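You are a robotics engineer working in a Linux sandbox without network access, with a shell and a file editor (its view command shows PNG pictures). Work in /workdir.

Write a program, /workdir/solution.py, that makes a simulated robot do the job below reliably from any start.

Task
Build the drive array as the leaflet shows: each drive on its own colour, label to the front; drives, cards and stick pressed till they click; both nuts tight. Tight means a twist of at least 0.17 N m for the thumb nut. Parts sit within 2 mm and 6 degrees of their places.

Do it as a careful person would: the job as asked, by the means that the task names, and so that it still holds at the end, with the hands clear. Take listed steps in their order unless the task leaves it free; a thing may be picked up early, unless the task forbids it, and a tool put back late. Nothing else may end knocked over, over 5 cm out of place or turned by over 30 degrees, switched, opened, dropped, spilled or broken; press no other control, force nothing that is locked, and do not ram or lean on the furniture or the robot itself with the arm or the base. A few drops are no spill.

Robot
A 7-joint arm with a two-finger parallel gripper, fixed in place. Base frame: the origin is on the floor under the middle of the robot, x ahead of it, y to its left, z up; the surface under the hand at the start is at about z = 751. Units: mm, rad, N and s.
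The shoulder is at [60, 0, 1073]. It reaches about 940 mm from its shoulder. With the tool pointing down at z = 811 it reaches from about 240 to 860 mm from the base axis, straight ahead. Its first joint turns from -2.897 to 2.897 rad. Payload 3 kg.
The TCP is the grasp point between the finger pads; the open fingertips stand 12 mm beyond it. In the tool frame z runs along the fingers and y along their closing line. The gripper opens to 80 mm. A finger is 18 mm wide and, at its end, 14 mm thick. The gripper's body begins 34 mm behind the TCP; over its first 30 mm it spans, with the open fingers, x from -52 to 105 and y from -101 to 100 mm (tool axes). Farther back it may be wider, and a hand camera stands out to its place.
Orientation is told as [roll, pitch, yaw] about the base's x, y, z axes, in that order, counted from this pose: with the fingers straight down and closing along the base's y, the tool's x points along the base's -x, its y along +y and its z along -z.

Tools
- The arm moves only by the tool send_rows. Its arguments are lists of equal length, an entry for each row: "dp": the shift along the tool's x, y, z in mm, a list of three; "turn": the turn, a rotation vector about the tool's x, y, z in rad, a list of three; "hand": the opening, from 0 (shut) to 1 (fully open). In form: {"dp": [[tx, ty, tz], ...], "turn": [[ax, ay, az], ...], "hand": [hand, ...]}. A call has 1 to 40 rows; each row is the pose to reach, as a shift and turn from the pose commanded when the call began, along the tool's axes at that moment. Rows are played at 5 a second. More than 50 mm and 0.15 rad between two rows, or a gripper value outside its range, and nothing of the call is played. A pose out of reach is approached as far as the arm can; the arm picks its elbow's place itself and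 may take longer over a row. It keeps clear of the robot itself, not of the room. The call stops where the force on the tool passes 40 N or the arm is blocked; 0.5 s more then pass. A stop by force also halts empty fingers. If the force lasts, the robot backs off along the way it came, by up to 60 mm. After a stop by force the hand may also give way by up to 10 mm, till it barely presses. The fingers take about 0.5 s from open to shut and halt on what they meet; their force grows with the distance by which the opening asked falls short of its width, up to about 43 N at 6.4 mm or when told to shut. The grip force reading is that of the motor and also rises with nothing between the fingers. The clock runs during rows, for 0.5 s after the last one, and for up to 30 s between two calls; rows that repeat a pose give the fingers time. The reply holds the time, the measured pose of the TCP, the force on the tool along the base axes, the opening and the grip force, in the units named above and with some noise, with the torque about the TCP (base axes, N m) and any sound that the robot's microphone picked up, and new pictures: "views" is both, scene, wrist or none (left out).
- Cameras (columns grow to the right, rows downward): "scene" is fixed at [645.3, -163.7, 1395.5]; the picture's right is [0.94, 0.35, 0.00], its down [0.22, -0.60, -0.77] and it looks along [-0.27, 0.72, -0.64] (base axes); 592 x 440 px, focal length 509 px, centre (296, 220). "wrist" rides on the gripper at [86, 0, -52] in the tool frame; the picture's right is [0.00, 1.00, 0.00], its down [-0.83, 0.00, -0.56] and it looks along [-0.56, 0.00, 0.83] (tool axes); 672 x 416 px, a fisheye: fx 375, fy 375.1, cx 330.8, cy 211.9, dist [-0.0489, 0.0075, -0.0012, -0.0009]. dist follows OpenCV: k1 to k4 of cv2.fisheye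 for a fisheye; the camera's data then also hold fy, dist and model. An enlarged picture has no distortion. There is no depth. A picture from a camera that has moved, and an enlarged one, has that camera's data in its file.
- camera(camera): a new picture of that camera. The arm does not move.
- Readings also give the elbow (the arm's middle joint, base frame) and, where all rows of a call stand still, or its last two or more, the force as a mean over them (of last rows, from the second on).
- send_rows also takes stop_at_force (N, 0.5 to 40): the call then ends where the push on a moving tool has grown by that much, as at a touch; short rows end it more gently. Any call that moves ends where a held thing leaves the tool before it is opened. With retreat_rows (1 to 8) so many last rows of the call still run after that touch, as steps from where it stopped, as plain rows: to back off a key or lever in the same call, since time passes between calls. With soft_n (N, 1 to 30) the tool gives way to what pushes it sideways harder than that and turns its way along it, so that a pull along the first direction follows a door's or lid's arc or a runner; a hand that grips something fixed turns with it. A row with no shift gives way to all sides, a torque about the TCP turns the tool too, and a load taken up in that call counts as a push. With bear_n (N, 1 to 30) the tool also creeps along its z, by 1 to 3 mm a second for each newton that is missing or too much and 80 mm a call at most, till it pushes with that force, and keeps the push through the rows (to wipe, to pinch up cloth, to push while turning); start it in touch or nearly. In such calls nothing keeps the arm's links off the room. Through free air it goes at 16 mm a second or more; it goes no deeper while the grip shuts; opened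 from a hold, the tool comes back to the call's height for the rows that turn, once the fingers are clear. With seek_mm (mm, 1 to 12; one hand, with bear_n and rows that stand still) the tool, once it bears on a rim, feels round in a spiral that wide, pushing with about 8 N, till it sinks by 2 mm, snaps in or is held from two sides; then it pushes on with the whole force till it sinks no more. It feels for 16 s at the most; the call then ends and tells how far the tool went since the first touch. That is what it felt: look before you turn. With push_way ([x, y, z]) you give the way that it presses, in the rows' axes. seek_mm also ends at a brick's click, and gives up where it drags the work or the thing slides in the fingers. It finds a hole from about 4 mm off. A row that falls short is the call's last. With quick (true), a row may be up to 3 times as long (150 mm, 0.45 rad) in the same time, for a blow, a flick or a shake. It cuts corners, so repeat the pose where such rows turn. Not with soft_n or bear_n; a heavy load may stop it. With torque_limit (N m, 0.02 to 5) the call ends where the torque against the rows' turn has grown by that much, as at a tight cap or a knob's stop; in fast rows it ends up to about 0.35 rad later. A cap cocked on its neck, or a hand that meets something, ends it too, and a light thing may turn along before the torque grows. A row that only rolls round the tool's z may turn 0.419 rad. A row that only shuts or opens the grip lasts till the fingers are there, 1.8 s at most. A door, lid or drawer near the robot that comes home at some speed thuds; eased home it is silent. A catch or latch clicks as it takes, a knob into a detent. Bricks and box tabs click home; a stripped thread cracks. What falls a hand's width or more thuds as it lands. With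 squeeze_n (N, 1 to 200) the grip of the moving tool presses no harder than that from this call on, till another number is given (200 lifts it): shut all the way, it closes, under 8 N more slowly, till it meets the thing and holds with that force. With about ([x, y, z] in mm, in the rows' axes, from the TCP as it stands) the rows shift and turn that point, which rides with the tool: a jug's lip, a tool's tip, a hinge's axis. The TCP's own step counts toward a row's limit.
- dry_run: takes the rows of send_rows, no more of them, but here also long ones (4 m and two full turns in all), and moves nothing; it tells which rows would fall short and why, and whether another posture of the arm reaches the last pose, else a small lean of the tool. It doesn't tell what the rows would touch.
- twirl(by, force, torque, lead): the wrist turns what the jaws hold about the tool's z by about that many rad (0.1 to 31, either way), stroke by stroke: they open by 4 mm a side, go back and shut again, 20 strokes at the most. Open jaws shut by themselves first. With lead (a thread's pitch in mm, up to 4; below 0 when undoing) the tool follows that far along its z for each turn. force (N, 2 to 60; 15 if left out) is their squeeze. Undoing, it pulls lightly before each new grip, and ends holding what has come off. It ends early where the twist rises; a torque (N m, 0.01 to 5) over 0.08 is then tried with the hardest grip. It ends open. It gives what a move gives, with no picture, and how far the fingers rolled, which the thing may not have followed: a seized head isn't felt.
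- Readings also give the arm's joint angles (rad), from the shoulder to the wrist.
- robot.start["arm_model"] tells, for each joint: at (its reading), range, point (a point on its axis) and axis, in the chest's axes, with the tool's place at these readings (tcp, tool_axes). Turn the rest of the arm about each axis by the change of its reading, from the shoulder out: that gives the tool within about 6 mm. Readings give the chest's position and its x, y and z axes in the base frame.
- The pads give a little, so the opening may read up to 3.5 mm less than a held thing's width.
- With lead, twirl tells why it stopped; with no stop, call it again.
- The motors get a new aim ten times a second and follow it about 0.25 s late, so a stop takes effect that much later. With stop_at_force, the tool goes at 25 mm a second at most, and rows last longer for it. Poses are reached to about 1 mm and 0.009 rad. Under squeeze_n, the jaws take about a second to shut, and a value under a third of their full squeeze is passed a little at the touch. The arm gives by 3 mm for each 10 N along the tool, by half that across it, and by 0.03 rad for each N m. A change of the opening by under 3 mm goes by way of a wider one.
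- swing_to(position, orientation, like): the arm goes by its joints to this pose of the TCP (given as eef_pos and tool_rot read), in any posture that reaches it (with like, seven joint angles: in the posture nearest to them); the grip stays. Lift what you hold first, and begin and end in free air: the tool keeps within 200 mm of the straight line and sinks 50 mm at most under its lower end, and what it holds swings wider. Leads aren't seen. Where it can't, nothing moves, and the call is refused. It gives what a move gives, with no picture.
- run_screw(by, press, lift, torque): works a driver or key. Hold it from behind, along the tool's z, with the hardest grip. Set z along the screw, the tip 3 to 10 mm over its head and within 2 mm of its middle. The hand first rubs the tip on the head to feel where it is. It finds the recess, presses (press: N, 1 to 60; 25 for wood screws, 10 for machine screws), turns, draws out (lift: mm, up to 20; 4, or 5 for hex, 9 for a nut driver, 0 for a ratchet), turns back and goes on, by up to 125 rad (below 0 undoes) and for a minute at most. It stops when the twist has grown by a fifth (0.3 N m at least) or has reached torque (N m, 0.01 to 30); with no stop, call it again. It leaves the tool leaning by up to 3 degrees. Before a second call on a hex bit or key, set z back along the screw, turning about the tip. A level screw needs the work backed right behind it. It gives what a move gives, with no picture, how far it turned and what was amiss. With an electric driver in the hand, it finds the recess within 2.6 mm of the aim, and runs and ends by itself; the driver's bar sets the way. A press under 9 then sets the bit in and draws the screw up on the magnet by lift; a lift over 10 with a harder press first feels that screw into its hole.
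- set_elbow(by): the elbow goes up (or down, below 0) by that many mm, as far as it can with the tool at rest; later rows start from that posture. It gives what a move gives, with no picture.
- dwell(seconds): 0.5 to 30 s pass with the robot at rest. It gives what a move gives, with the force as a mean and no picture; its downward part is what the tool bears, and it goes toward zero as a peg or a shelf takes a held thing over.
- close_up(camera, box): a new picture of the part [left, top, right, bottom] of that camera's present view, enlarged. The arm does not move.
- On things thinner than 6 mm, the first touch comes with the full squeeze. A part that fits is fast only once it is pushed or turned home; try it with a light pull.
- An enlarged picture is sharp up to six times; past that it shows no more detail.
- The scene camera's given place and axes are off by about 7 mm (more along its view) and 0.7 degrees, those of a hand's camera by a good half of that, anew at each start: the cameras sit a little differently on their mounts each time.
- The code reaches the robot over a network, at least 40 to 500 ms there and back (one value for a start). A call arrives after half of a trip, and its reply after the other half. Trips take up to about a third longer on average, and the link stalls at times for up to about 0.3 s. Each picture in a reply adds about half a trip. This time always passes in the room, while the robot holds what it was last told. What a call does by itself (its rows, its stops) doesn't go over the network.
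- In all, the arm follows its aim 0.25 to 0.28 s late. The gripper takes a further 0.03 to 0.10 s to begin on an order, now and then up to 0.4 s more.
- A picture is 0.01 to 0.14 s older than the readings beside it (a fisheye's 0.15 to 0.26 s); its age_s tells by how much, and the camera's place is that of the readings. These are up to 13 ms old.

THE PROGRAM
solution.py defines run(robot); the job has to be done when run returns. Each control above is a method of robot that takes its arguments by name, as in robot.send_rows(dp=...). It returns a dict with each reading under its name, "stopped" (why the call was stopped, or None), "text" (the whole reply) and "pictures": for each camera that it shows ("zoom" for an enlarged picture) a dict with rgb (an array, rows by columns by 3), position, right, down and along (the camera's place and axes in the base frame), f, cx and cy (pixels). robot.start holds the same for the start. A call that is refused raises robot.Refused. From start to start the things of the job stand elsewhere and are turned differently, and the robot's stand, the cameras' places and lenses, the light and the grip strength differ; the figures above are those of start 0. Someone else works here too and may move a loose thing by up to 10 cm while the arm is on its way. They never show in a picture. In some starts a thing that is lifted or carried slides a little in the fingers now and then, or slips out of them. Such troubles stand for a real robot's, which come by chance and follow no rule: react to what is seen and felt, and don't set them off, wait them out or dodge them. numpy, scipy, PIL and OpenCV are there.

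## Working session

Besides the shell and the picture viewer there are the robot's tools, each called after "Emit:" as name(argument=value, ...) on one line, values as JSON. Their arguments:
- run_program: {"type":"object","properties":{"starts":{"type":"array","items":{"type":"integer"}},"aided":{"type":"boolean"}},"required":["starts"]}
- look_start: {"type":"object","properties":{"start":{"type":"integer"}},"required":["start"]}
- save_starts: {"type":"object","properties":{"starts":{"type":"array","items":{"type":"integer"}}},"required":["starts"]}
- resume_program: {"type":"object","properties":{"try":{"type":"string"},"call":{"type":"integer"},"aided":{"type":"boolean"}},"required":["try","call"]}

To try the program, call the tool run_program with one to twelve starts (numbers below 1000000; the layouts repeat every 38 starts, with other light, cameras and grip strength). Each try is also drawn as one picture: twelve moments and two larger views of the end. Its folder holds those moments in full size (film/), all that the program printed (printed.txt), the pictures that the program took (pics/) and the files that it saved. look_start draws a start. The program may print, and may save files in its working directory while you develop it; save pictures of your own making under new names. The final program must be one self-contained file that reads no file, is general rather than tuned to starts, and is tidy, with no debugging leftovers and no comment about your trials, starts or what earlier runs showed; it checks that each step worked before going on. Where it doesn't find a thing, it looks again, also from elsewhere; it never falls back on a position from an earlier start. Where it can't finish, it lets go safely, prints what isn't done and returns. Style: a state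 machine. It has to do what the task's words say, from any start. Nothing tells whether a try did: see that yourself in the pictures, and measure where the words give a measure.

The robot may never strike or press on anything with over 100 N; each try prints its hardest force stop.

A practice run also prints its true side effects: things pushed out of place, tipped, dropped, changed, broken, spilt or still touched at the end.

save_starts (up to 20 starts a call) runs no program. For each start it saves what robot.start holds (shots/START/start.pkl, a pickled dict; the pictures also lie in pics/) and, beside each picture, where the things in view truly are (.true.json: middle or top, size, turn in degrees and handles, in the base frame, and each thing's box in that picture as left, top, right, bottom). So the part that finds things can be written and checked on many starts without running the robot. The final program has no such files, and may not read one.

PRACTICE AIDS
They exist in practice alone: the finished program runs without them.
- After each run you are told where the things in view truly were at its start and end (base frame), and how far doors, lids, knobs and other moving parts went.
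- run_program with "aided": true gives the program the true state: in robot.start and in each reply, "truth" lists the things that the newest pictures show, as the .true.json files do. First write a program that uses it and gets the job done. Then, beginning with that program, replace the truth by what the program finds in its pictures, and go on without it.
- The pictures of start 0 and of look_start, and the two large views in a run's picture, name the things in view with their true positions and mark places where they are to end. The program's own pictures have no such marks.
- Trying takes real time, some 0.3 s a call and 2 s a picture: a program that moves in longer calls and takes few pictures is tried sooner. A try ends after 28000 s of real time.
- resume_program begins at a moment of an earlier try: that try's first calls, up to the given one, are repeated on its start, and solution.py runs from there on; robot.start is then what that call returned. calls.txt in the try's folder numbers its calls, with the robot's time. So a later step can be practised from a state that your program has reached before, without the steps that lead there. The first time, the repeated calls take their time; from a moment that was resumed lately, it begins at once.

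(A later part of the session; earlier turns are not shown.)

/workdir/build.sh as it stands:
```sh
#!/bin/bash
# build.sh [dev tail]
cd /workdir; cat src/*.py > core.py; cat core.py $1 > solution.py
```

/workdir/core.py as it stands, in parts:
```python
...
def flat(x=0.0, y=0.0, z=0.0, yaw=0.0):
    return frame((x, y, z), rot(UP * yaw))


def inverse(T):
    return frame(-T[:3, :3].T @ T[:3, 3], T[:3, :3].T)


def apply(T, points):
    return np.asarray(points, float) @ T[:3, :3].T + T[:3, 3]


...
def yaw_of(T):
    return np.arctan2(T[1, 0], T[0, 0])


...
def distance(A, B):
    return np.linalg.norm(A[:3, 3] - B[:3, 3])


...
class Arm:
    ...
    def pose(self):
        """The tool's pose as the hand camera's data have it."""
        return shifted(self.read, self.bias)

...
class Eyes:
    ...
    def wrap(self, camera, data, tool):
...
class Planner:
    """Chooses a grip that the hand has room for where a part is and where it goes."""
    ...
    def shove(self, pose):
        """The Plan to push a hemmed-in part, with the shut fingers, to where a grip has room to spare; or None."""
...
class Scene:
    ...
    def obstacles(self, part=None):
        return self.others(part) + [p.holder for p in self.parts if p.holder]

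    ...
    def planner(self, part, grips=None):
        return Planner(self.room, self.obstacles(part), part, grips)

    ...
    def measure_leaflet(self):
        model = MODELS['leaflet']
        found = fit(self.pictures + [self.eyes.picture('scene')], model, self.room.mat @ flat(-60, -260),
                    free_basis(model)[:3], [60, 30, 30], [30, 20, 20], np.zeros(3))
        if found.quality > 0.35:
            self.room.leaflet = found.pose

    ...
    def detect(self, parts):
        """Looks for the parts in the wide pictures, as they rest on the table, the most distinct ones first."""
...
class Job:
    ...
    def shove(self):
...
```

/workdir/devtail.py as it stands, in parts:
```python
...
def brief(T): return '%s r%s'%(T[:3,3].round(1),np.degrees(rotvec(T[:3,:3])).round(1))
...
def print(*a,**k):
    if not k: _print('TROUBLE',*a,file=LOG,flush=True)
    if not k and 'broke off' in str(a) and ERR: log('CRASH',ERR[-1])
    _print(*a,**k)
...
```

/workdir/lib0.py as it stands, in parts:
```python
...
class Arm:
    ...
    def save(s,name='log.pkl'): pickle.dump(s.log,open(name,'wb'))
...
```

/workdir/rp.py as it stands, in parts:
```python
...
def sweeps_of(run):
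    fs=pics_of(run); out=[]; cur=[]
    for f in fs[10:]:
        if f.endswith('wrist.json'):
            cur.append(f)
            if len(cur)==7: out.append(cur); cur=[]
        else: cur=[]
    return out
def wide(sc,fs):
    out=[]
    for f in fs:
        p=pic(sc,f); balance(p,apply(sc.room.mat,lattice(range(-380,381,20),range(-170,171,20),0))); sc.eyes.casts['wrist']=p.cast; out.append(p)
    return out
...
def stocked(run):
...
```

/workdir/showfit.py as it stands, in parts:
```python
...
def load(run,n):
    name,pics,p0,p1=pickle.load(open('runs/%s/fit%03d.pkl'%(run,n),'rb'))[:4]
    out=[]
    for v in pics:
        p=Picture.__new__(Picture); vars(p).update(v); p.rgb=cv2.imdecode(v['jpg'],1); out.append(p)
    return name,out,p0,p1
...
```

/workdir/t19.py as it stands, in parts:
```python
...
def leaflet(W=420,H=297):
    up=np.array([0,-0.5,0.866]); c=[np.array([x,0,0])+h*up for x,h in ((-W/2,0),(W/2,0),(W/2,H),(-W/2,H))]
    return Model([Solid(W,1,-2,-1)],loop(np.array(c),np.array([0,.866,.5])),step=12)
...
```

```bash
cd /workdir && cat devtail.py dev.sh; cat t88.py; cat rp.py
```

```text
# ---- development wrapper
import pickle, time, os, traceback
np.set_printoptions(precision=2, suppress=True, linewidth=220)
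import sys,types
_M=types.ModuleType('core'); sys.modules['core']=_M
for _c in (Solid,Model,Plan,Grip): _c.__module__='core'; setattr(_M,_c.__name__,_c)
LOG=open('log.txt','w'); T0=time.time()
def log(*a): print(*a,file=LOG,flush=True)
def brief(T): return '%s r%s'%(T[:3,3].round(1),np.degrees(rotvec(T[:3,:3])).round(1))
class Spy:
    def __init__(s,robot,n=0): s.r=robot; s.n=n; s.start=robot.start; s.Refused=robot.Refused; s.job=None; s.pics=0; s.inhand=None
    def __getattr__(s,name):
        def call(**kw):
            try: r=getattr(s.r,name)(**kw)
            except s.Refused as e: log('    REFUSED',name,str(e)[:200]); s.n+=1; raise
            s.n+=1
            if 'truth' in r and s.job: watch(s,r)
            if 'eef_pos' not in r: s.pics+=1; return r
            extra=[l for l in r['text'].split('\n') if l.split(':')[0] not in ('t','eef_pos','tool_rot','contact_force','wrist_torque','opening','grip_force','joint angles','elbow','chest position','chest axes','mean force','mean torque') and not l.startswith('joints allow')]
            extra=['STOP' if l.startswith('stopped in row') and 'as much as was asked' in l else l for l in extra]
            opts={k:(np.round(v,2).tolist()) for k,v in kw.items() if k not in('dp','turn','hand','like','orientation','position')}
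            j=s.job; rel=''
            T=j and shifted(frame(r['eef_pos'],Rotation.from_euler('xyz',r['tool_rot']).as_matrix()@TOOL_DOWN),j.arm.bias)
            if j and j.held is not None and j.state in('insert','park'): rel='rel '+brief(inverse(j.goal)@T@j.held)
            elif j and j.state in('press','tighten'): rel='tcp '+str(apply(inverse(j.goal),T[:3,3]).round(1))+(' left %.1f'%(T[2,3]-j.target[2,3]) if j.state=='press' else ' q%s'%np.round(r['joint angles'],1) if name=='twirl' else '')
            extra=[l for l in extra if not l.startswith('stops so far')]
            if extra or rel or (j and j.state=='pick' and kw.get('dp') and not np.any(kw['dp'])):
                log('    #%d %s'%(s.n,name[:5]),len(kw.get('dp',())),opts or '','t%.0f'%r['t'],'F',r.get('mean force',r['contact_force']),'Q',r.get('mean torque',r['wrist_torque']),'o',r['opening'],rel,' | '.join(extra)[:400])
            return r
        return call
SEEN=[]; KEY={'card':'controller'}
def watch(s,r):
    j=s.job; things=r['truth']; things=things.get('things',things) if isinstance(things,dict) else things
    tool=frame(r['eef_pos'],Rotation.from_euler('xyz',r['tool_rot']).as_matrix()@TOOL_DOWN) if 'eef_pos' in r else j.arm.read
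    for t in things:
        c=np.array(t['centre']); rel=apply(inverse(tool),c)
        if j.held is not None and KEY.get(j.part.kind,j.part.kind) in t['name'] and (j.part.kind!='drive' or j.part.colours[1] in t['name']) and np.linalg.norm(rel-apply(j.held,j.part.model.middle))<35:
            d=apply(inverse(tool@j.held),c)-j.part.model.middle; v=np.r_[d,t.get('tilt',0),np.degrees(wrapped(np.radians(t['yaw'])-yaw_of(tool@j.held),np.pi))]
            if getattr(s,'inhand',None) is None or s.inhand[0] is not j.held or np.abs(v-s.inhand[1]).max()>1.9: log('    HELD #%d'%s.n,j.state,t['name'],v.round(1)); s.inhand=(j.held,v)
            SEEN.append((t['name'],c,t['yaw'],t.get('tilt',0))); del SEEN[:-400]
        elif not any(n==t['name'] and np.linalg.norm(c-p)<2.5 and abs(wrapped(y-t['yaw'],360))<4 and abs(k-t.get('tilt',0))<4 for n,p,y,k in SEEN+FIRST):
            if any(n==t['name'] for n,*_ in FIRST) and s.n>32: log('    TRUTH #%d'%s.n,j.state,t['name'],c,t['yaw'],t.get('tilt'))
            FIRST.append((t['name'],c,t['yaw'],t.get('tilt',0)))
FIRST=[]
def packed(p): return dict({a:b for a,b in vars(p).items() if a not in('tone','rgb','past_robot')},jpg=cv2.imencode('.jpg',p.rgb,[1,95])[1])
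def unpacked(v):
    p=Picture.__new__(Picture); vars(p).update(v); p.rgb=cv2.imdecode(v['jpg'],1); return p
FITS=[]
def keep(tag,model,pictures,pose,f,more=''):
    name=next((n for n,m in MODELS.items() if m is model),'?')
    log('    fit',len(FITS),tag,name,'q%.2f'%f.quality,[len(e.points) for e in f.edges],'d',brief(inverse(pose)@f.pose),more,'s%.2f'%f.spread[:2].max())
    FITS.append(0); pickle.dump((name,[packed(p) for p in pictures],pose,f.pose),open('fit%03d.pkl'%(len(FITS)-1),'wb'))
_fit=fit; LAST=[]
def fit(pictures,model,pose,*a,**k):
    f=_fit(pictures,model,pose,*a,**k); LAST[:]=[pictures]; FL.append(f); del FL[:-60]
    return f
JOB=[]
_loose,_held,_seated=Scene.fit_loose,Scene.fit_held,Scene.fit_seated
def loose(s,part,pictures,pose,reach):
    f=_loose(s,part,pictures,pose,reach)
    if len(pictures)<=2 or (len(pictures)==3 and reach==2): keep('loose',part.model,pictures,pose,f)
    return f
FL=[]
_refine=Scene.refine_scene_camera
def refine(s,part,held,pictures):
    if not s.sights: return
    n=len(s.marks); _refine(s,part,held,pictures)
    if len(s.marks)>n: log('    refined by',s.marks[-1].pose[:3,3].round(1),s.eyes.mounts['scene'].round(1))
Scene.refine_scene_camera=refine
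_refit=Scene.refit_chassis
def refit_(s,pictures,*a):
    FL.clear(); before=s.chassis; ok=_refit(s,pictures,*a)
    keep('',MODELS['chassis'],pictures[:2],before,FL[-1]._replace(pose=s.chassis),' '.join('%d'%(100*f.quality) for f in FL)+' NOT'*(not ok)); return ok
Scene.refit_chassis=refit_
def held_(s,part,held,pictures,pivots):
    FL.clear(); r=_held(s,part,held,pictures,pivots); tool=LAST[0][0].carrier; b=max(FL,key=lambda f:f.quality)
    keep('held',part.model,LAST[0],tool@held,b,'nom q%.2f %s'%(FL[0].quality,(inverse(tool@held)@FL[0].pose)[:3,3].round(1))+' SURE'*bool(r.sure)+' SLID'*bool(r.slid)); return r
def seated(s,part,seat,heights):
    fits=_seated(s,part,seat,heights); b=max(fits,key=lambda f:f.quality)
    keep('seated',part.model,LAST[0],seat,b,' '.join('%d'%(100*f.quality) for f in fits[:8])); return fits
Scene.fit_loose,Scene.fit_held,Scene.fit_seated=loose,held_,seated
def snapshot(job,spy):
    sc=job.scene; d=dict(n=spy.n,arm={k:v for k,v in vars(job.arm).items() if k not in('robot','chain')},
        job={k:v for k,v in vars(job).items() if k not in('robot','arm','scene','part')},mat=sc.room.mat,leaflet=sc.room.leaflet,part=sc.parts.index(job.part) if job.part else None,
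        scene={k:v for k,v in vars(sc).items() if k not in('arm','eyes','parts','room','pictures','sights','marks')},eyes=dict(mounts=sc.eyes.mounts,casts=sc.eyes.casts),
        parts=[{k:v for k,v in vars(p).items() if k not in('model',)} for p in sc.parts])
    if not os.path.exists('snap0.pkl'): pickle.dump(dict(start=spy.start,pics=[packed(p) for p in sc.pictures]),open('snap0.pkl','wb'))
    pickle.dump(d,open('snap%d.pkl'%spy.n,'wb'))
def restore(robot,folder,n):
    z=pickle.load(open(folder+'/snap0.pkl','rb')); d=pickle.load(open(folder+'/snap%d.pkl'%n,'rb'))
    spy=Spy(robot,n); spy.start=z['start']; job=Job(spy); vars(job.arm).update(d['arm']); vars(job).update(d['job']); sc=job.scene; vars(sc).update(d['scene']); vars(sc.eyes).update(d['eyes'])
    sc.room=Room(job.arm.chain,d['mat']); sc.room.leaflet=d['leaflet']; sc.pictures=[unpacked(v) for v in z['pics']]; order=[]
    for v in d['parts']:
        p=next(p for p in sc.parts if p.name==v['name']); vars(p).update({k:x for k,x in v.items() if k not in('entry','click','seats','weight','early','rests')}); order.append(p)
    if d['part'] is not None: job.part=order[d['part']]
    return spy,job
def drop(job,rng):
    arm,sc=job.arm,job.scene; o=job.outline(); top=sc.room.aloft(arm.aim,o); mode='rise' if rng.random()<0.65 else 'swing'; tilt=h=0
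    try:
        if mode=='rise':
            h=rng.uniform(0.1,1)*(top-arm.aim)[2,3]; arm.feel(raised(arm.aim,h),8,15)
            if h>50 and rng.random()<0.7:
                tilt=rng.uniform(0,0.35); a=rng.uniform(0,6.3); T=frame(arm.aim[:3,3],rot(tilt*np.array([np.cos(a),np.sin(a),0]))@arm.aim[:3,:3])
                if sc.room.margin(T,o)[1]>10 and h>(top-arm.aim)[2,3]*0.7: arm.feel(T,5,15)
            arm.grip=min(80,arm.opening+6); arm.rest(6)
        else:
            goal=sc.room.aloft(job.plan.end@inverse(job.held),o); s=rng.uniform(0.1,0.9); path=arm.chain.sweep(arm.chain.solve(top).joints,arm.chain.solve(goal).joints)
            T=sc.room.aloft(path[int(s*len(path))],o); sc.travel(T,o); way=unit((goal-top)[:3,3]*[1,1,0]); arm.grip=min(80,arm.opening+6); h=s
            arm.rows([shifted(T,way*12*k) for k in (1,2,3,3,3,3)])
    except Trouble as t: log('   (%s)'%t.args[0])
    arm.holding=False; job.setbacks+=1; job.state=job.trace(); log('DROPPED',job.part.name,mode,'%.1f tilt%.2f'%(h,tilt),job.state)
_study=Scene.study; _side=Scene.side_look; SIDE=[]
def side(s,*a,**k):
    p=_side(s,*a,**k); SIDE.append(p); del SIDE[:-3]; return p
def study(s,part):
    p0=part.pose; FL.clear()
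    try: _study(s,part)
    finally:
        if FL: keep('study',part.model,list(SIDE),p0,max(FL[-16:],key=lambda f:f.quality),'-> '+('NONE' if part.pose is None else 'mid %s z%s'%(apply(part.pose,part.model.middle).round(1),part.pose[2,:3].round(2))))
Scene.study,Scene.side_look=study,side
DROPS={}; RESUME=None; ONLY=None; HOOK=None; Job.PATIENCE=7
_print=print; ERR=[]
def guarded(f):
    def g(s):
        try: return f(s)
        except Trouble: raise
        except Exception: ERR.append(traceback.format_exc()); raise
    return g
for _n in 'orient survey search choose locate make_room shove pick lift carry examine park align insert release check press tighten lost recover finish give_up'.split(): setattr(Job,_n,guarded(getattr(Job,_n)))
def print(*a,**k):
    if not k: _print('TROUBLE',*a,file=LOG,flush=True)
    if not k and 'broke off' in str(a) and ERR: log('CRASH',ERR[-1])
    _print(*a,**k)
def run(robot):
    if RESUME: spy,job=restore(robot,*RESUME)
    else: spy=Spy(robot); job=Job(spy)
    spy.job=job; last=None; JOB[:]=[job]; skipped=0
    global ONLY
    rng=np.random.default_rng(int(abs(spy.start['pictures']['scene']['position'][0])*1000)); dropping={p.name for p in job.scene.parts if rng.random()<DROPS.get(p.kind,0)}
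    if HOOK and HOOK(job): return
    while job.state!='end':
        st=job.state
        if job.scene.room and st in('choose','locate','insert','tighten','examine','pick','check','press','search','lost','finish'): snapshot(job,spy)
        if st=='choose':
            if last in('survey','search'):
                if last=='search': pickle.dump([packed(p) for p in job.scene.pictures],open('wide%d.pkl'%spy.n,'wb'))
                if last=='survey': log('mount',job.scene.eyes.mounts,'chassis',brief(job.scene.chassis),'mat',brief(job.scene.room.mat))
                for p in job.scene.parts:
                    if not p.done: log('   at',p.name,None if p.pose is None else brief(p.pose),round(p.facing,2) or '')
            if ONLY: job.scene.parts.sort(key=lambda p:not any(k in p.name for k in ONLY))
            if ONLY and all(p.done for p in job.scene.parts if any(k in p.name for k in ONLY)): break
        log('#%d pic%d %s %s (%.0fs)'%(spy.n,spy.pics,st,job.part.name if job.part and st=='locate' else '',time.time()-T0))
        try: job.step()
        except Exception: log(traceback.format_exc()); _print('CRASH',traceback.format_exc()[-400:]); break
        if st=='lift' and job.state=='carry' and job.part.name in dropping and not RESUME: dropping.remove(job.part.name); drop(job,rng)
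        if st=='locate' and job.state=='pick':
            p=job.plan; h=p.grip.hold
            log('    plan %.1f w%.0f lean%.0f pad'%(p.cost,p.grip.width,np.degrees(lean_of(h))),apply(h,PAD).round(1),np.round(p.openings,1),p.seated,'z%.0f'%(p.end[2,3]-752),'' if upright(p.start) else 'FALLEN %s>%s'%(p.start[2,:3].round(1),p.end[2,:3].round(1)),'turn%.0f'%np.degrees(p.turn) if p.turn else '',round(job.part.facing,2) or '')
        if st=='give_up' and job.part and skipped<3:
            skipped+=1; job.part.done=True; job.part.seat=job.part.seats[0] if job.part.seat is None else job.part.seat; job.held=None; job.arm.holding=False; job.state='choose'; job.setbacks=0
        last=st
    _print('done',sum(p.done for p in job.scene.parts)-skipped,'real %.0fs'%(time.time()-T0))
#!/bin/bash
# dev.sh [run_folder call] ["only list"]
cd /workdir; ./build.sh devtail.py
if [ -n "$1" ] && [ "$1" != "-" ]; then echo "RESUME=('/workdir/runs/$1',$2)" >> solution.py; fi
if [ -n "$3" ]; then echo "ONLY=$3" >> solution.py; fi
python3 -c "import ast;ast.parse(open('solution.py').read())"
python3 clash.py
from rp import *
run=sys.argv[1]; fs=pics_of(run); a,b,st=map(int,sys.argv[2:5]); ims=[]
sel=[f for f in fs if a<=int(re.findall(r'/(\d+)_',f)[-1])<=b and 'zoom' in f][::st]
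for f in sel[:30]:
    im=data_of(f)['rgb']; s=224/max(im.shape[:2]); im=cv2.resize(im,None,fx=s,fy=s,interpolation=cv2.INTER_AREA); o=np.zeros((224,224,3),np.uint8); o[:im.shape[0],:im.shape[1]]=np.uint8(255*(im/255.)**0.7)
    cv2.putText(o,re.findall(r'/(\d+)_',f)[-1],(3,14),0,0.5,(255,255,0),1); ims.append(o)
sheet(ims,6)
# replay of a run's pictures
from sn import *
import json,os
def pics_of(run):
    fs=sorted(glob.glob('runs/%s/pics/*.json'%run),key=lambda f:(int(re.findall(r'/(\d+)_',f)[-1]),f))
    return [f for f in fs if 'true' not in f and '/000_' not in f]
def data_of(f):
    d=json.load(open(f)); d['rgb']=np.array(Image.open(f[:-5]+'.png').convert('RGB')); return d
def pic(sc,f):
    d=data_of(f); camera='scene' if np.linalg.norm(np.subtract(d['position'],sc.eyes.first['scene']['position']))<1 else 'wrist'
    if camera=='wrist':
        ax=np.array([d[k] for k in('right','down','along')])
        R=ax.T@np.linalg.inv(CAMERA_AXES.T); u,_,v=np.linalg.svd(R); R=u@v
        tool=frame(np.array(d['position'])-R@CAMERA_PLACE,R)
    else: tool=sc.arm.home
    return sc.eyes.wrap(camera,d,tool)
def sweeps_of(run):
    fs=pics_of(run); out=[]; cur=[]
    for f in fs[10:]:
        if f.endswith('wrist.json'):
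            cur.append(f)
            if len(cur)==7: out.append(cur); cur=[]
        else: cur=[]
    return out
def wide(sc,fs):
    out=[]
    for f in fs:
        p=pic(sc,f); balance(p,apply(sc.room.mat,lattice(range(-380,381,20),range(-170,171,20),0))); sc.eyes.casts['wrist']=p.cast; out.append(p)
    return out
def scene_of(run):
    n=run.split('start')[1]; cache='tmp/rp_%s.pkl'%run
    if os.path.exists('shots/%s/start.pkl'%n): start=pickle.load(open('shots/%s/start.pkl'%n,'rb'))
    else: start=pickle.load(open('runs/%s/snap0.pkl'%run,'rb'))['start']
    job=Job(FakeRobot(start)); sc=job.scene
    if os.path.exists(cache):
        sc.chassis,mat,sc.eyes.mounts,sc.eyes.casts=pickle.load(open(cache,'rb')); sc.room=Room(job.arm.chain,mat); return job
    it=iter(pics_of(run)); sc.look_from=lambda *a:None; sc.eyes.picture=lambda *a:pic(sc,next(it))
    assert sc.orient({c:sc.eyes.picture(c) for c in('wrist','scene')}) and sc.calibrate_hand_camera()
    sc.pictures=wide(sc,sweeps_of(run)[0]); sc.measure_mat()
    pickle.dump((sc.chassis,sc.room.mat,sc.eyes.mounts,sc.eyes.casts),open(cache,'wb'))
    return job
def truth_of(n):
    out={}
    for c in('scene','wrist'):
        t=json.load(open('shots/%s/pics/000_%s.true.json'%(n,c))); t=t.get('things',t) if isinstance(t,dict) else t
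        for v in t: out[v['name']]=v
    return out
def top_view(sc,z=0,step=1.0,size=MAT+160):
    view=Overview(sc.pictures,sc.room.mat,size,step); tot=0; cnt=1e-3
    for p,px,seen in view.views(z):
        w=seen/(1e-3+np.linalg.norm(px-p.centre,axis=-1)**4+1e7)*1e9
        tot=tot+w[...,None]*sample(p.rgb,px); cnt=cnt+w
    return np.uint8(tot/cnt[...,None])[:,::-1]
def stocked(run):
    job=scene_of(run); sc=job.scene; cache='tmp/rp2_%s.pkl'%run
    if os.path.exists(cache):
        for p,v in zip(sc.parts,pickle.load(open(cache,'rb'))): vars(p).update(v)
    else:
        sc.pictures=wide(sc,sweeps_of(run)[0]); sc.take_stock()
        pickle.dump([{k:v for k,v in vars(p).items() if k in('pose','holder','facing')} for p in sc.parts],open(cache,'wb'))
    return job
```

```bash
cd /workdir && cat > solution.py <<'EOF'
def show(tag, r):
    print(tag, {k: r[k] for k in ('t', 'opening', 'grip_force', 'stopped', 'eef_pos')}, [l for l in r['text'].split('\n') if l.split(':')[0] not in ('t','eef_pos','tool_rot','contact_force','wrist_torque','opening','grip_force','joint angles','elbow','chest position','chest axes','mean force','mean torque')])
def run(robot):
    show('start', robot.start)
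    def rest(h, n=5):
        show('hand %.2f' % h, robot.send_rows(dp=[[0,0,0]]*n, turn=[[0,0,0]]*n, hand=[h]*n))
    rest(0); rest(0); rest(0.01); rest(0); rest(0.1); rest(0); rest(0.5); rest(0)
EOF
python3 t88.py 047_start313 100 135 1
```

```text
(no output)
```

Emit:
resume_program(try="047_start313", call=117)

```text
start 313: the program ran to its end; ended at 294 s after 8 calls; force stops 0; side effects: none; picture: runs/048_start313/film.png
truly, at the start (base frame, mm): array chassis middle [400.0, 394.0, 826.0], turned 141.0 degrees; guide comb middle [-30.0, 569.0, 782.0], turned 91.0 degrees; long sleeve middle [84.0, 686.0, 780.0], turned 134.0 degrees; guide comb middle [221.0, 704.0, 782.0], turned 28.0 degrees; long sleeve middle [272.0, 636.0, 780.0], turned 127.0 degrees; top plate middle [84.0, 404.0, 762.0], turned 44.0 degrees; black fan middle [390.0, 199.0, 782.0], turned -101.0 degrees; white dust filter middle [614.0, 206.0, 788.0], turned -42.0 degrees; purple cache battery middle [296.0, 327.0, 773.0], turned -99.0 degrees; red array drive middle [181.0, 569.0, 813.0], turned -52.0 degrees; yellow array drive middle [134.0, 532.0, 813.0], turned -52.0 degrees; green array drive middle [204.0, 588.0, 813.0], turned -52.0 degrees; blue array drive middle [157.0, 550.0, 813.0], turned -52.0 degrees; thumb nut middle [85.0, 600.0, 762.0], turned -157.0 degrees; thumb nut middle [249.0, 263.0, 762.0], turned 25.0 degrees; red controller card middle [529.0, 249.0, 790.0], turned -42.0 degrees
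truly, at the end (base frame, mm): array chassis middle [400.0, 393.0, 826.0], turned 140.0 degrees; guide comb middle [-30.0, 569.0, 782.0], turned 91.0 degrees; long sleeve middle [84.0, 686.0, 780.0], turned 134.0 degrees; guide comb middle [221.0, 704.0, 782.0], turned 28.0 degrees; long sleeve middle [272.0, 636.0, 780.0], turned 127.0 degrees; top plate middle [84.0, 404.0, 762.0], turned 44.0 degrees; black fan middle [390.0, 199.0, 782.0], turned -101.0 degrees; white dust filter middle [614.0, 206.0, 788.0], turned -42.0 degrees; purple cache battery middle [352.0, 338.0, 771.0], turned -130.0 degrees; red array drive middle [181.0, 569.0, 813.0], turned -52.0 degrees; yellow array drive middle [134.0, 532.0, 813.0], turned -52.0 degrees; green array drive middle [204.0, 588.0, 813.0], turned -52.0 degrees; blue array drive middle [157.0, 550.0, 813.0], turned -52.0 degrees; thumb nut middle [85.0, 600.0, 762.0], turned -157.0 degrees; thumb nut middle [249.0, 263.0, 762.0], turned 25.0 degrees; red controller card middle [529.0, 249.0, 790.0], turned -42.0 degrees
start {'t': 276.8, 'opening': 0.1, 'grip_force': 22.9, 'stopped': 'the held thing left the tool; the commanded pose is now the measured one', 'eef_pos': [508.2, 355.3, 965.5]} ['heard: thud', 'stopped: the held thing left the tool; the commanded pose is now the measured one']
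hand 0.00 {'t': 278.8, 'opening': 0.1, 'grip_force': 23.0, 'stopped': None, 'eef_pos': [507.9, 355.3, 965.4]} ["joints allow a turn about the tool's z of: [5.236, -0.524]"]
hand 0.00 {'t': 280.7, 'opening': 0.1, 'grip_force': 23.5, 'stopped': None, 'eef_pos': [507.9, 355.3, 965.4]} ["joints allow a turn about the tool's z of: [5.236, -0.524]"]
hand 0.01 {'t': 282.8, 'opening': 0.1, 'grip_force': 22.6, 'stopped': None, 'eef_pos': [507.9, 355.3, 965.4]} ["joints allow a turn about the tool's z of: [5.236, -0.524]"]
hand 0.00 {'t': 284.7, 'opening': 0.1, 'grip_force': 23.3, 'stopped': None, 'eef_pos': [507.9, 355.3, 965.4]} ["joints allow a turn about the tool's z of: [5.236, -0.524]"]
hand 0.10 {'t': 286.9, 'opening': 8.0, 'grip_force': 0.0, 'stopped': None, 'eef_pos': [507.9, 355.3, 965.4]} ["joints allow a turn about the tool's z of: [5.236, -0.524]"]
hand 0.00 {'t': 289.2, 'opening': 0.1, 'grip_force': 24.1, 'stopped': None, 'eef_pos': [507.9, 355.3, 965.4]} ["joints allow a turn about the tool's z of: [5.236, -0.524]"]
hand 0.50 {'t': 291.5, 'opening': 40.0, 'grip_force': 0.0, 'stopped': None, 'eef_pos': [507.9, 355.3, 965.4]} ["joints allow a turn about the tool's z of: [5.236, -0.524]"]
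hand 0.00 {'t': 293.6, 'opening': 0.0, 'grip_force': 23.8, 'stopped': None, 'eef_pos': [507.9, 355.3, 965.4]} ["joints allow a turn about the tool's z of: [5.236, -0.524]"]
```

View /workdir/tmp/v.png

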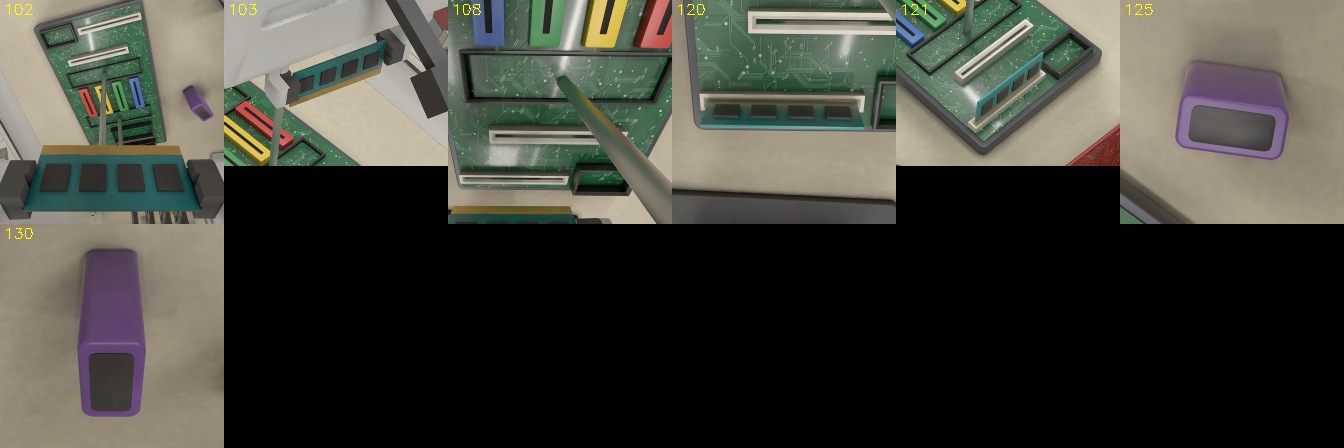

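```bash
cd /workdir && python3 t88.py 047_start313 141 175 1; sed -n 108,122p runs/047_start313/calls.txt; cat runs/047_start313/printed.txt | head -5; grep -n "SHUT" src/*.py
```

```text
108 254.6 s send_rows
109 256.6 s send_rows
110 258.1 s send_rows
111 259.8 s send_rows
112 261.9 s send_rows
113 264.5 s send_rows
114 265.0 s close_up
115 265.6 s close_up
116 274.1 s send_rows
117 276.8 s swing_to
118 278.8 s send_rows
119 280.3 s swing_to
120 281.7 s send_rows
121 282.1 s close_up
122 282.9 s close_up
purple battery: it has left the fingers
purple battery: it does not go in
purple battery: it does not go in
purple battery: it does not go in
purple battery: it does not go in
src/40_arm.py:73:    SHUT = 0.3
src/40_arm.py:91:        if self.holding and (self.opening < self.SHUT or 'left the tool' in str(self.stopped)):
src/70_job.py:219:        if not max(grip.width - 4.5, arm.SHUT) < arm.opening < grip.width + 1.5 + 25 * abs(self.plan.turn):
src/70_job.py:499:        arm.holding = self.stalled = arm.opening > arm.SHUT
```

View /workdir/tmp/v.png

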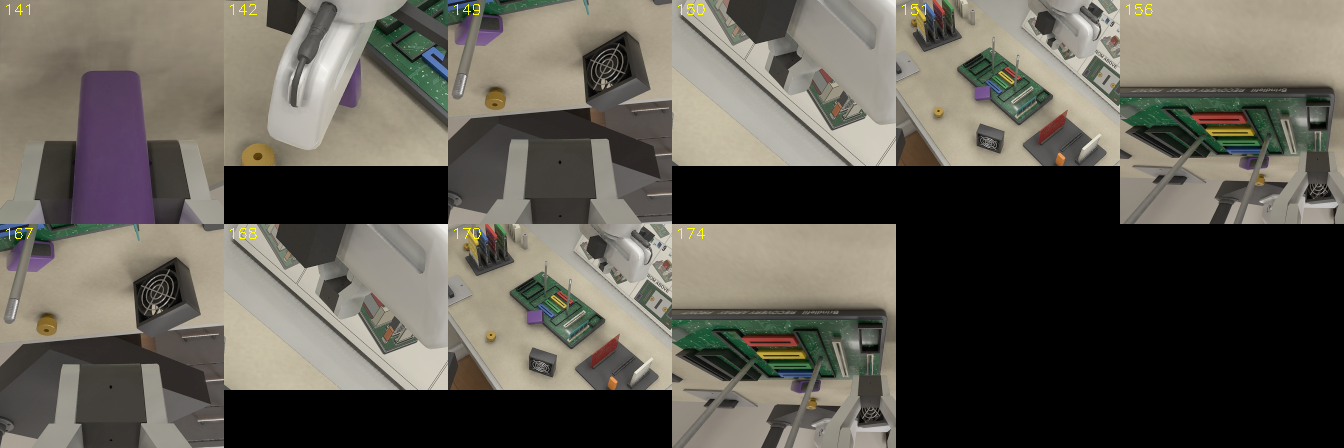

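```bash
cd /workdir && cat > solution.py <<'EOF'
def show(tag, r):
    print(tag, {k: r[k] for k in ('t', 'opening', 'grip_force', 'stopped')})
def run(robot):
    show('start', robot.start)
    def rest(h, n=5):
        show('hand %.2f' % h, robot.send_rows(dp=[[0,0,0]]*n, turn=[[0,0,0]]*n, hand=[h]*n))
    rest(0); rest(0); rest(0.1); rest(0)
EOF
grep -n "def lost" -A8 runs/047_start313/solution.py; grep -n "def trace" -A9 runs/047_start313/solution.py
```

```text
2720:    def lost(self):
2721-        arm = self.arm
2722-        arm.rest(5)
2723-        arm.holding = self.stalled = arm.opening > arm.SHUT
2724-        return 'carry' if arm.holding else self.trace()
2725-
2726-    def recover(self):
2727-        """The arm has met something; it draws up, and leaves what it holds if that is stuck."""
2728-        arm, state = self.arm, 'search' if self.part else 'orient'
2712:    def trace(self):
2713-        """Where to look for a part that the fingers no longer hold: at its seat, where it stood, or all over."""
2714-        part, pose, self.held = self.part, self.arm.pose @ self.held, None
2715-        if self.over_seat(pose, 10):
2716-            return 'check'
2717-        part.pose, part.last, part.strayed = self.origin if distance(pose, self.origin) < 40 else None, pose, True
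2718-        return 'search' if part.pose is None else 'locate'
2719-
2720-    def lost(self):
2721-        arm = self.arm
```

Emit:
resume_program(try="047_start313", call=120)

```text
start 313: the program ran to its end; ended at 290 s after 4 calls; force stops 0; side effects: arr battery is still touched; picture: runs/049_start313/film.png
truly, at the start (base frame, mm): array chassis middle [400.0, 394.0, 826.0], turned 141.0 degrees; guide comb middle [-30.0, 569.0, 782.0], turned 91.0 degrees; long sleeve middle [84.0, 686.0, 780.0], turned 134.0 degrees; guide comb middle [221.0, 704.0, 782.0], turned 28.0 degrees; long sleeve middle [272.0, 636.0, 780.0], turned 127.0 degrees; top plate middle [84.0, 404.0, 762.0], turned 44.0 degrees; black fan middle [390.0, 199.0, 782.0], turned -101.0 degrees; white dust filter middle [614.0, 206.0, 788.0], turned -42.0 degrees; purple cache battery middle [296.0, 327.0, 773.0], turned -99.0 degrees; red array drive middle [181.0, 569.0, 813.0], turned -52.0 degrees; yellow array drive middle [134.0, 532.0, 813.0], turned -52.0 degrees; green array drive middle [204.0, 588.0, 813.0], turned -52.0 degrees; blue array drive middle [157.0, 550.0, 813.0], turned -52.0 degrees; thumb nut middle [85.0, 600.0, 762.0], turned -157.0 degrees; thumb nut middle [249.0, 263.0, 762.0], turned 25.0 degrees; red controller card middle [529.0, 249.0, 790.0], turned -42.0 degrees
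truly, at the end (base frame, mm): array chassis middle [400.0, 393.0, 826.0], turned 140.0 degrees; guide comb middle [-30.0, 569.0, 782.0], turned 91.0 degrees; long sleeve middle [84.0, 686.0, 780.0], turned 134.0 degrees; guide comb middle [221.0, 704.0, 782.0], turned 28.0 degrees; long sleeve middle [272.0, 636.0, 780.0], turned 127.0 degrees; top plate middle [84.0, 404.0, 762.0], turned 44.0 degrees; black fan middle [390.0, 199.0, 782.0], turned -101.0 degrees; white dust filter middle [614.0, 206.0, 788.0], turned -42.0 degrees; purple cache battery middle [507.0, 355.0, 958.0], turned -54.0 degrees; red array drive middle [181.0, 569.0, 813.0], turned -52.0 degrees; yellow array drive middle [134.0, 532.0, 813.0], turned -52.0 degrees; green array drive middle [204.0, 588.0, 813.0], turned -52.0 degrees; blue array drive middle [157.0, 550.0, 813.0], turned -52.0 degrees; thumb nut middle [85.0, 600.0, 762.0], turned -157.0 degrees; thumb nut middle [249.0, 263.0, 762.0], turned 25.0 degrees; red controller card middle [529.0, 249.0, 790.0], turned -42.0 degrees
start {'t': 281.4, 'opening': 17.6, 'grip_force': 31.3, 'stopped': None}
hand 0.00 {'t': 283.4, 'opening': 17.6, 'grip_force': 31.2, 'stopped': None}
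hand 0.00 {'t': 285.3, 'opening': 17.6, 'grip_force': 30.4, 'stopped': None}
hand 0.10 {'t': 287.2, 'opening': 17.6, 'grip_force': 30.8, 'stopped': None}
hand 0.00 {'t': 289.3, 'opening': 17.6, 'grip_force': 31.2, 'stopped': None}
```

```bash
cd /workdir && python3 - <<'EOF'
from PIL import Image
import json
a=Image.open('runs/047_start313/pics/149_zoom.png'); print(a.size, {k:v for k,v in json.load(open('runs/047_start313/pics/149_zoom.json')).items() if k in('f','cx','cy')})
w,h=a.size
b=a.crop((w//4,h//2,3*w//4,h)).resize((600,600))
import numpy as np
b=Image.fromarray(np.uint8(255*(np.array(b.convert('RGB'))/255.)**0.6)); b.save('tmp/v.png')
EOF
grep -h "left the tool" -A1 runs/04[0-6]_*/log.txt | grep -o " o [0-9.]*" | sort | uniq -c | sort -k1 -n -r | head -20
```

```text
(672, 672) {'f': 1006.1, 'cx': 326.6, 'cy': 25.7}
     15  o 0.0
      7  o 0.1
      2  o 0.2
```

View /workdir/tmp/v.png

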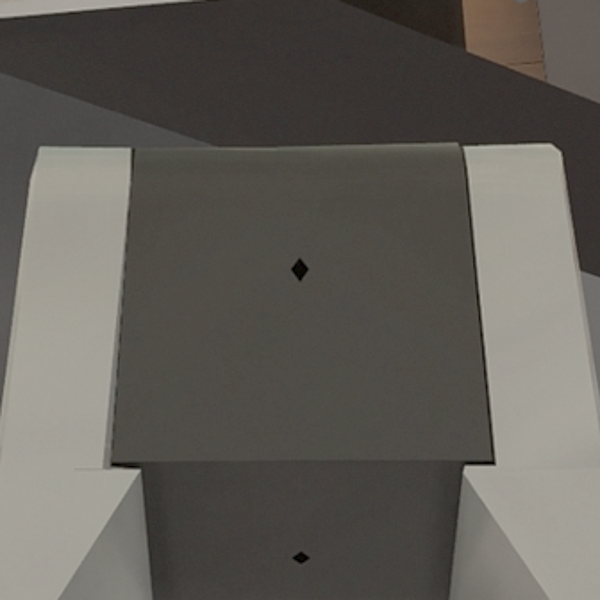

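```bash
cd /workdir && grep -h " o [0-9.]* rel" runs/03*/log.txt runs/04*/log.txt | grep -o " o [0-9.]*" | awk '$2<6' | sort -k2 -n | uniq -c | tr '\n' ';'; echo; cat src/50_room.py | sed -n 1,149p; cat runs/047_start320/calls.txt | wc -l; grep -n "" runs/047_start320/printed.txt | head -8
```

```text
      2  o 0.0;      5  o 0.6;     13  o 0.8;     35  o 0.9;     32  o 1.0;     48  o 1.1;     55  o 1.2;     45  o 1.3;     13  o 1.4;     11  o 1.5;      6  o 2.3;      1  o 2.4;      5  o 2.5;      5  o 2.6;      3  o 2.7;      5  o 2.9;      4  o 3.0;     10  o 5.3;      5  o 5.4;      4  o 5.7;      5  o 5.8;

# ----------------------------------------------------------------------------- room for the hand

def skin(solids, step):
    """Points on the outer faces of some blocks."""
    faces = []
    for solid in solids:
        grid = np.array(list(itertools.product(*[spaced(-h, h, step) for h in solid.half])))
        faces.append(grid[(np.abs(grid) > solid.half - 1e-6).any(1)] + solid.middle)
    points = np.vstack(faces)
    probes = points[:, None] + 0.5 * np.vstack([np.eye(3), -np.eye(3)])
    return points[(np.min([solid.gap(probes) for solid in solids], axis=0) > 0.1).any(1)]


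BODY = [Solid(39, 202, -46, -34), Solid(48, 204, -64, -46), Solid(56, 206, -80, -64), Solid(64, 208, -126, -80),
        Solid(25, 32, -81, -45, -40), Solid(31, 27, -79, -45, 91), Solid(50, 14, -98, -68, 56),
        Solid(70, 68, -152, -113, 0, -58)]
BODY_SKIN, FINGER_SKIN = skin(BODY, 6), skin(finger_solids(0, [1]), 3)
BODY_CORNERS = np.vstack([s.vertices() for s in BODY])


def hand_corners(opening=80.0):
    return np.vstack([BODY_CORNERS, Solid(18.6, opening + 28, -6, 12).vertices()])


HAND_CORNERS = hand_corners()


class Relief:
    """For each height, how far a spot on the table is from the nearest thing that stands higher."""
    CELL, SIZE = 0.5, MAT + 200

    def __init__(self, mat, obstacles):
        self.back = inverse(mat @ flat(*-self.SIZE / 2))
        shapes = [apply(self.back @ pose, solid.vertices()) for model, pose in obstacles for solid in model.solids]
        tops = np.array([np.ceil(shape[:, 2].max() - 0.2) for shape in shapes])
        self.tops = np.unique(tops)
        free = np.ones(np.int32(self.SIZE[::-1] / self.CELL), np.uint8)
        self.layers = np.full((len(self.tops) + 1, *free.shape), 255, np.uint8)
        for level in reversed(range(len(self.tops))):
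            for k in np.flatnonzero(tops == self.tops[level]):
                cv2.fillConvexPoly(free, cv2.convexHull(np.int32(shapes[k][:, :2] / self.CELL * 8)), 0, shift=3)
            self.layers[level] = cv2.convertScaleAbs(cv2.distanceTransform(free, cv2.DIST_L2, 5), alpha=4 * self.CELL)

    def gaps(self, tools, points):
        """For each tool pose, the gaps beside points that are given in its axes."""
        p = placed(np.float32(self.back @ tools), np.float32(points))
        column, row = (np.clip(np.int32(p[..., k] / self.CELL + 0.5), 0, self.layers.shape[2 - k] - 1) for k in (0, 1))
        return self.layers[np.searchsorted(self.tops, p[..., 2] - 1.5), row, column] / np.float32(4) * (p[..., 2] > 0.3)

    def finger_gap(self, tools, openings):
        sides = [tools @ frame(R=np.diag([1, side, 1])) for side in (1, -1)]
        for side in sides:
            side[..., :3, 3] += side[..., :3, 1] * np.reshape(openings, (-1, 1)) / 2
        return np.min([self.gaps(side, FINGER_SKIN).min(-1) for side in sides], axis=0)

    def body_gap(self, tools, balls):
        above = placed(self.back @ tools, BODY_CORNERS)[..., 2].min(-1)
        gap = np.minimum(self.gaps(tools, BODY_SKIN).min(-1), above + 1)
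        for sink, girth in ((1.0, 0.6), (0.8, 0.85), (0.5, 1.0)):
            beside = self.gaps(np.eye(4), balls - sink * Chain.RADII[:, None] * UP) - girth * Chain.RADII
            gap = np.minimum(gap, np.where(beside < 0, 0, 60).min(-1))
        return gap


class Room:
    """The mat (x to the wall at its left end, y to the robot), and the ways above it."""
    ABOVE_ALL = POST_TOP + 27

    def __init__(self, chain, mat):
        self.chain, self.mat = chain, mat
        self.leaflet, self.wall = mat @ flat(20, -MAT[1] / 2 - 25), MAT[0] / 2 + 22

    @property
    def table(self):
        return self.mat[2, 3]

    def on_mat(self, point, margin):
        return (np.abs(apply(inverse(self.mat), point)[:2]) < MAT / 2 - margin).all()

    def wall_gap(self, points):
        """Distance from the wall beside the mat and from the leaflet that leans behind it."""
        p = apply(inverse(self.leaflet), points)
        beyond = np.maximum(p @ LEAFLET_UP - LEAFLET[1], p[..., 0] - LEAFLET[0] / 2) - 8
        leaflet = np.maximum(p @ np.cross(LEAFLET_UP, (1, 0, 0)) - 3, beyond)
        return np.minimum(self.wall - apply(inverse(self.mat), points)[..., 0], leaflet)

    def allow_for(self, model, pose):
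        """The wall cannot be nearer than a thing that leans on it."""
        reach = apply(inverse(self.mat) @ pose, model.corners)[:, 0].max()
        self.wall = np.clip(reach - 1, self.wall, MAT[0] / 2 + 25)

    def off_wall(self, model, pose):
        """The shift that takes a thing clear of the wall."""
        return -self.mat[:3, 0] * max(0.0, 4 - self.wall_gap(apply(pose, model.corners)).min())

    def margin(self, tools, outline=HAND_CORNERS):
        """The arm's posture for tool poses, and its distance from wall and leaflet."""
        posture = self.chain.solve(tools)
        gap = np.minimum((self.wall_gap(posture.balls) - self.chain.RADII).min(-1),
                         self.wall_gap(placed(tools, outline)).min(-1))
        return posture, gap

    def too_low(self, tools, outline):
        return self.table + self.ABOVE_ALL - placed(tools, outline)[..., 2].min(-1)

    def aloft(self, tool, outline=HAND_CORNERS):
        """The pose raised till the hand and its load are above everything on the table."""
        return raised(tool, max(0.0, self.too_low(tool, outline)))

    def legs(self, start, goal, outline, depth=3):
        """Stops on the way between two poses aloft, so that no swing sinks; and all poses passed."""
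        passed = self.chain.sweep(*(self.chain.solve(T).joints for T in (start, goal)))
        dips = self.too_low(np.array(passed), outline)
        if dips.max() < 8 or depth == 0:
            return [goal], passed
        stop = raised(passed[dips.argmax()], dips.max() + 10)
        first, second = self.legs(start, stop, outline, depth - 1), self.legs(stop, goal, outline, depth - 1)
        return first[0] + second[0], first[1] + second[1]

    def route(self, start, goal, outline):
        """Stops between two poses aloft, by a detour where the wall asks for it."""
        middle = self.chain.solve(frame(self.mat[:3, 3] + UP * 330, TOOL_DOWN)).joints
        ways = [[start, goal]]
        for share in (0.4, 1.0):
            a, b = (self.aloft(self.chain.tool(np.r_[(q + share * (middle - q))[:5], q[5]]), outline)
                    for q in self.chain.solve(np.array([start, goal])).joints)
            ways += [[start, a, goal], [start, b, goal], [start, a, b, goal]]
        best, best_gap = None, -np.inf
        for way in ways:
            stops, passed = (sum(lists, []) for lists in zip(*[self.legs(a, b, outline) for a, b in zip(way, way[1:])]))
            gaps = self.margin(np.array(passed), outline)[1]
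            gap = min(gaps.min() - min(gaps[0], gaps[-1], 30) + 1, 0)
            if gap > best_gap:
                best, best_gap = stops, gap
            if gap == 0:
                break
        return best

    def viewpoints(self, target, distances, spare=30):
        """Free tool poses above everything from which the hand camera looks at the target."""
        out = unit((target - self.chain.shoulder) * [1, 1, 0])
        turns = [rot(np.cross(out, UP) * lean) @ rot(UP * yaw) @ rot([0, pitch, 0]) @ TOOL_DOWN
                 for lean in (0, 0.3) for pitch in (0, 0.3, 0.6) for yaw in np.arange(24) * np.pi / 12]
        tools = np.array([[frame(target - R @ (CAMERA_PLACE + d * CAMERA_AXES[2]), R) for d in distances] for R in turns])
        posture, gap = self.margin(tools)
        free = (posture.slack > 0.05) & (gap > spare) & (self.too_low(tools, HAND_CORNERS) < 0)
        nearest = free & (free.cumsum(1) == 1)
        return tools[nearest], posture.joints[nearest]
1012
1:first comb: it slid in the fingers
2:second comb: it has left the fingers
3:second comb: it has left the fingers
4:second sleeve: it has left the fingers
5:second sleeve: the hand has no room for it
6:second sleeve: the hand has no room for it
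7:second sleeve: the hand has no room for it
8:second sleeve: the hand has no room for it
```

Emit:
save_starts(starts=[320,313])

```text
shots/320: start.pkl, pics/000_scene.true.json, pics/000_wrist.true.json
shots/313: start.pkl, pics/000_scene.true.json, pics/000_wrist.true.json
```

```bash
cd /workdir && ./build.sh && cat sn.py | head -30; cat > t90.py <<'EOF'
from rp import *
import time
run='047_start320'; job=stocked(run); sc=job.scene
sw=sweeps_of(run); print(len(sw),[s[0][-16:] for s in sw])
for p in sc.parts:
    if p.step<7 or p.name=='first sleeve':
        p.done=True; p.seat=p.seats[1 if p.name.startswith('second') or p.name=='first sleeve' else 0]; p.pose=sc.chassis@p.seat
part=next(p for p in sc.parts if p.name=='second sleeve')
sc.pictures=wide(sc,sw[-1]); part.pose=None; part.strayed=True; part.last=flat(273,782,752)
sc.detect([part]); print(part.pose.round(2), apply(part.pose,part.model.middle))
pickle.dump([dict(vars(p),model=None) for p in sc.parts],open('tmp/p320.pkl','wb'))
print('leaflet',apply(inverse(sc.room.mat),sc.room.leaflet[:3,3]),'sleeve in mat',apply(inverse(sc.room.mat),apply(part.pose,part.model.middle)), inverse(sc.room.mat)[:3,:3]@part.pose[:3,2])
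EOF
time python3 t90.py
```

```text
from showfit import *
import glob,re
np.set_printoptions(precision=2,suppress=True,linewidth=200)
def unpacked(v):
    p=Picture.__new__(Picture); vars(p).update(v); p.rgb=cv2.imdecode(v['jpg'],1); return p
def snaps(run): return sorted(int(re.findall(r'snap(\d+)',f)[0]) for f in glob.glob('runs/%s/snap*.pkl'%run))[1:]
def snap(run,n=None):
    z=pickle.load(open('runs/%s/snap0.pkl'%run,'rb')); d=pickle.load(open('runs/%s/snap%d.pkl'%(run,n or snaps(run)[0]),'rb'))
    d['pics']=[unpacked(v) for v in z['pics']]; d['start']=z['start']
    d['scenepic']=Picture(z['start']['pictures']['scene'],np.eye(4),d['eyes']['mounts']['scene'],[])
    return d
def sheet(ims,w=3):
    while len(ims)%w: ims.append(ims[0]*0)
    Image.fromarray(np.vstack([np.hstack(ims[i:i+w]) for i in range(0,len(ims),w)])).save('tmp/v.png')
class FakeRobot:
    def __init__(s,start): s.start=start
def job_at(run,n):
    d=snap(run,n); job=Job(FakeRobot(d['start'])); vars(job.arm).update(d['arm']); vars(job).update(d['job']); sc=job.scene; vars(sc).update(d['scene']); vars(sc.eyes).update(d['eyes'])
    sc.room=Room(job.arm.chain,d['mat']); sc.room.leaflet=d['leaflet']; sc.pictures=d['pics']; order=[]
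    for v in d['parts']:
        p=next(p for p in sc.parts if p.name==v['name']); vars(p).update({k:x for k,x in v.items() if k not in('entry','click','seats','weight','early','rests')}); order.append(p)
    if d['part'] is not None: job.part=order[d['part']]
    return job
def brief(T): return '%s r%s'%(T[:3,3].round(1),np.degrees(rotvec(T[:3,:3])).round(1))
15 ['s/039_wrist.json', 's/440_wrist.json', 's/537_wrist.json', 's/676_wrist.json', 's/710_wrist.json', 's/745_wrist.json', 's/780_wrist.json', 's/814_wrist.json', 's/846_wrist.json', 's/877_wrist.json', 's/908_wrist.json', 's/943_wrist.json', 's/978_wrist.json', '/1011_wrist.json', '/1046_wrist.json']
[[ -0.66  -0.     0.76 246.28]
 [ -0.76   0.    -0.66 791.6 ]
 [  0.    -1.    -0.   759.76]
 [  0.     0.     0.     1.  ]] [267.81 772.93 759.76]
leaflet [  20. -225.    0.] sleeve in mat [ 193.28 -175.69    7.5 ] [-1.   -0.07 -0.  ]
real	0m37.072s
user	0m48.723s
sys	0m0.758s
```

```bash
cd /workdir && cat > t91.py <<'EOF'
from rp import *
import time
run='047_start320'; job=stocked(run); sc=job.scene
for p,v in zip(sc.parts,pickle.load(open('tmp/p320.pkl','rb'))): vars(p).update({k:x for k,x in v.items() if k!='model'})
part=next(p for p in sc.parts if p.name=='second sleeve')
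sc.pictures=wide(sc,sweeps_of(run)[0]); 
sc.eyes.picture=lambda *a: sc.eyes.wrap('scene',sc.eyes.first['scene'],sc.arm.home)
sc.measure_leaflet(); print('leaflet',brief(inverse(sc.room.mat)@sc.room.leaflet))
for p in sc.parts:
    if not p.done: print(p.name, apply(inverse(sc.room.mat),p.pose[:3,3]), np.degrees(yaw_of(inverse(sc.room.mat)@p.pose)).round(), p.holder is not None)
print('shoulder',apply(inverse(sc.room.mat),sc.room.chain.shoulder))
def take(obs):
    pl=Planner(sc.room,obs,part); t=pl.take(part.pose); return (pl.costs+t.cost).min(), np.isfinite(t.cost).sum()
print('all',take(sc.obstacles(part)))
print('none',take(sc.obstacles(part)[:1]))
drives=sorted([p for p in sc.parts if p.kind=='drive'],key=lambda p:distance(p.pose,part.pose))
for k in range(1,5):
    obs=[(m,T) for m,T in sc.obstacles(part) if not any(T is d.pose for d in drives[:k])]
    print([d.name for d in drives[:k]],take(obs), 'shove', (lambda p:p and p.cost)(Planner(sc.room,obs,part).shove(part.pose)))
t=time.time(); print(sc.planner(part).shove(part.pose), time.time()-t)
EOF
time python3 t91.py
```

```text
leaflet [ -71.3 -248.9    0. ] r[ 0.   0.  -3.4]
second sleeve [ 221.71 -173.73    7.5 ] 94.0 False
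green drive [ 138.47 -129.21    5.8 ] 175.0 True
blue drive [144.1  -67.74   5.85] 174.0 True
yellow drive [149.38 -39.76   6.26] 174.0 True
red drive [142.68 -99.6    5.86] 174.0 True
top plate [293.44  29.16  -0.19] 89.0 False
first thumb nut [-326.22  110.48   -0.29] 1.0 False
second thumb nut [ -5.01 160.68  -0.22] -5.0 False
shoulder [-204.9   518.41  320.64]
all (np.float64(inf), np.int64(0))
none (np.float64(1.9317256001121776), np.int64(252))
['green drive'] (np.float64(inf), np.int64(0)) shove 5.094632626148225
['green drive', 'red drive'] (np.float64(inf), np.int64(0)) shove 4.200129465879323
['green drive', 'red drive', 'blue drive'] (np.float64(2.2600901829607176), np.int64(84)) shove 3.55550814878302
['green drive', 'red drive', 'blue drive', 'yellow drive'] (np.float64(2.2600901829607176), np.int64(84)) shove 3.55550814878302
None 8.137375593185425
real	0m53.785s
user	0m52.966s
sys	0m1.144s
```

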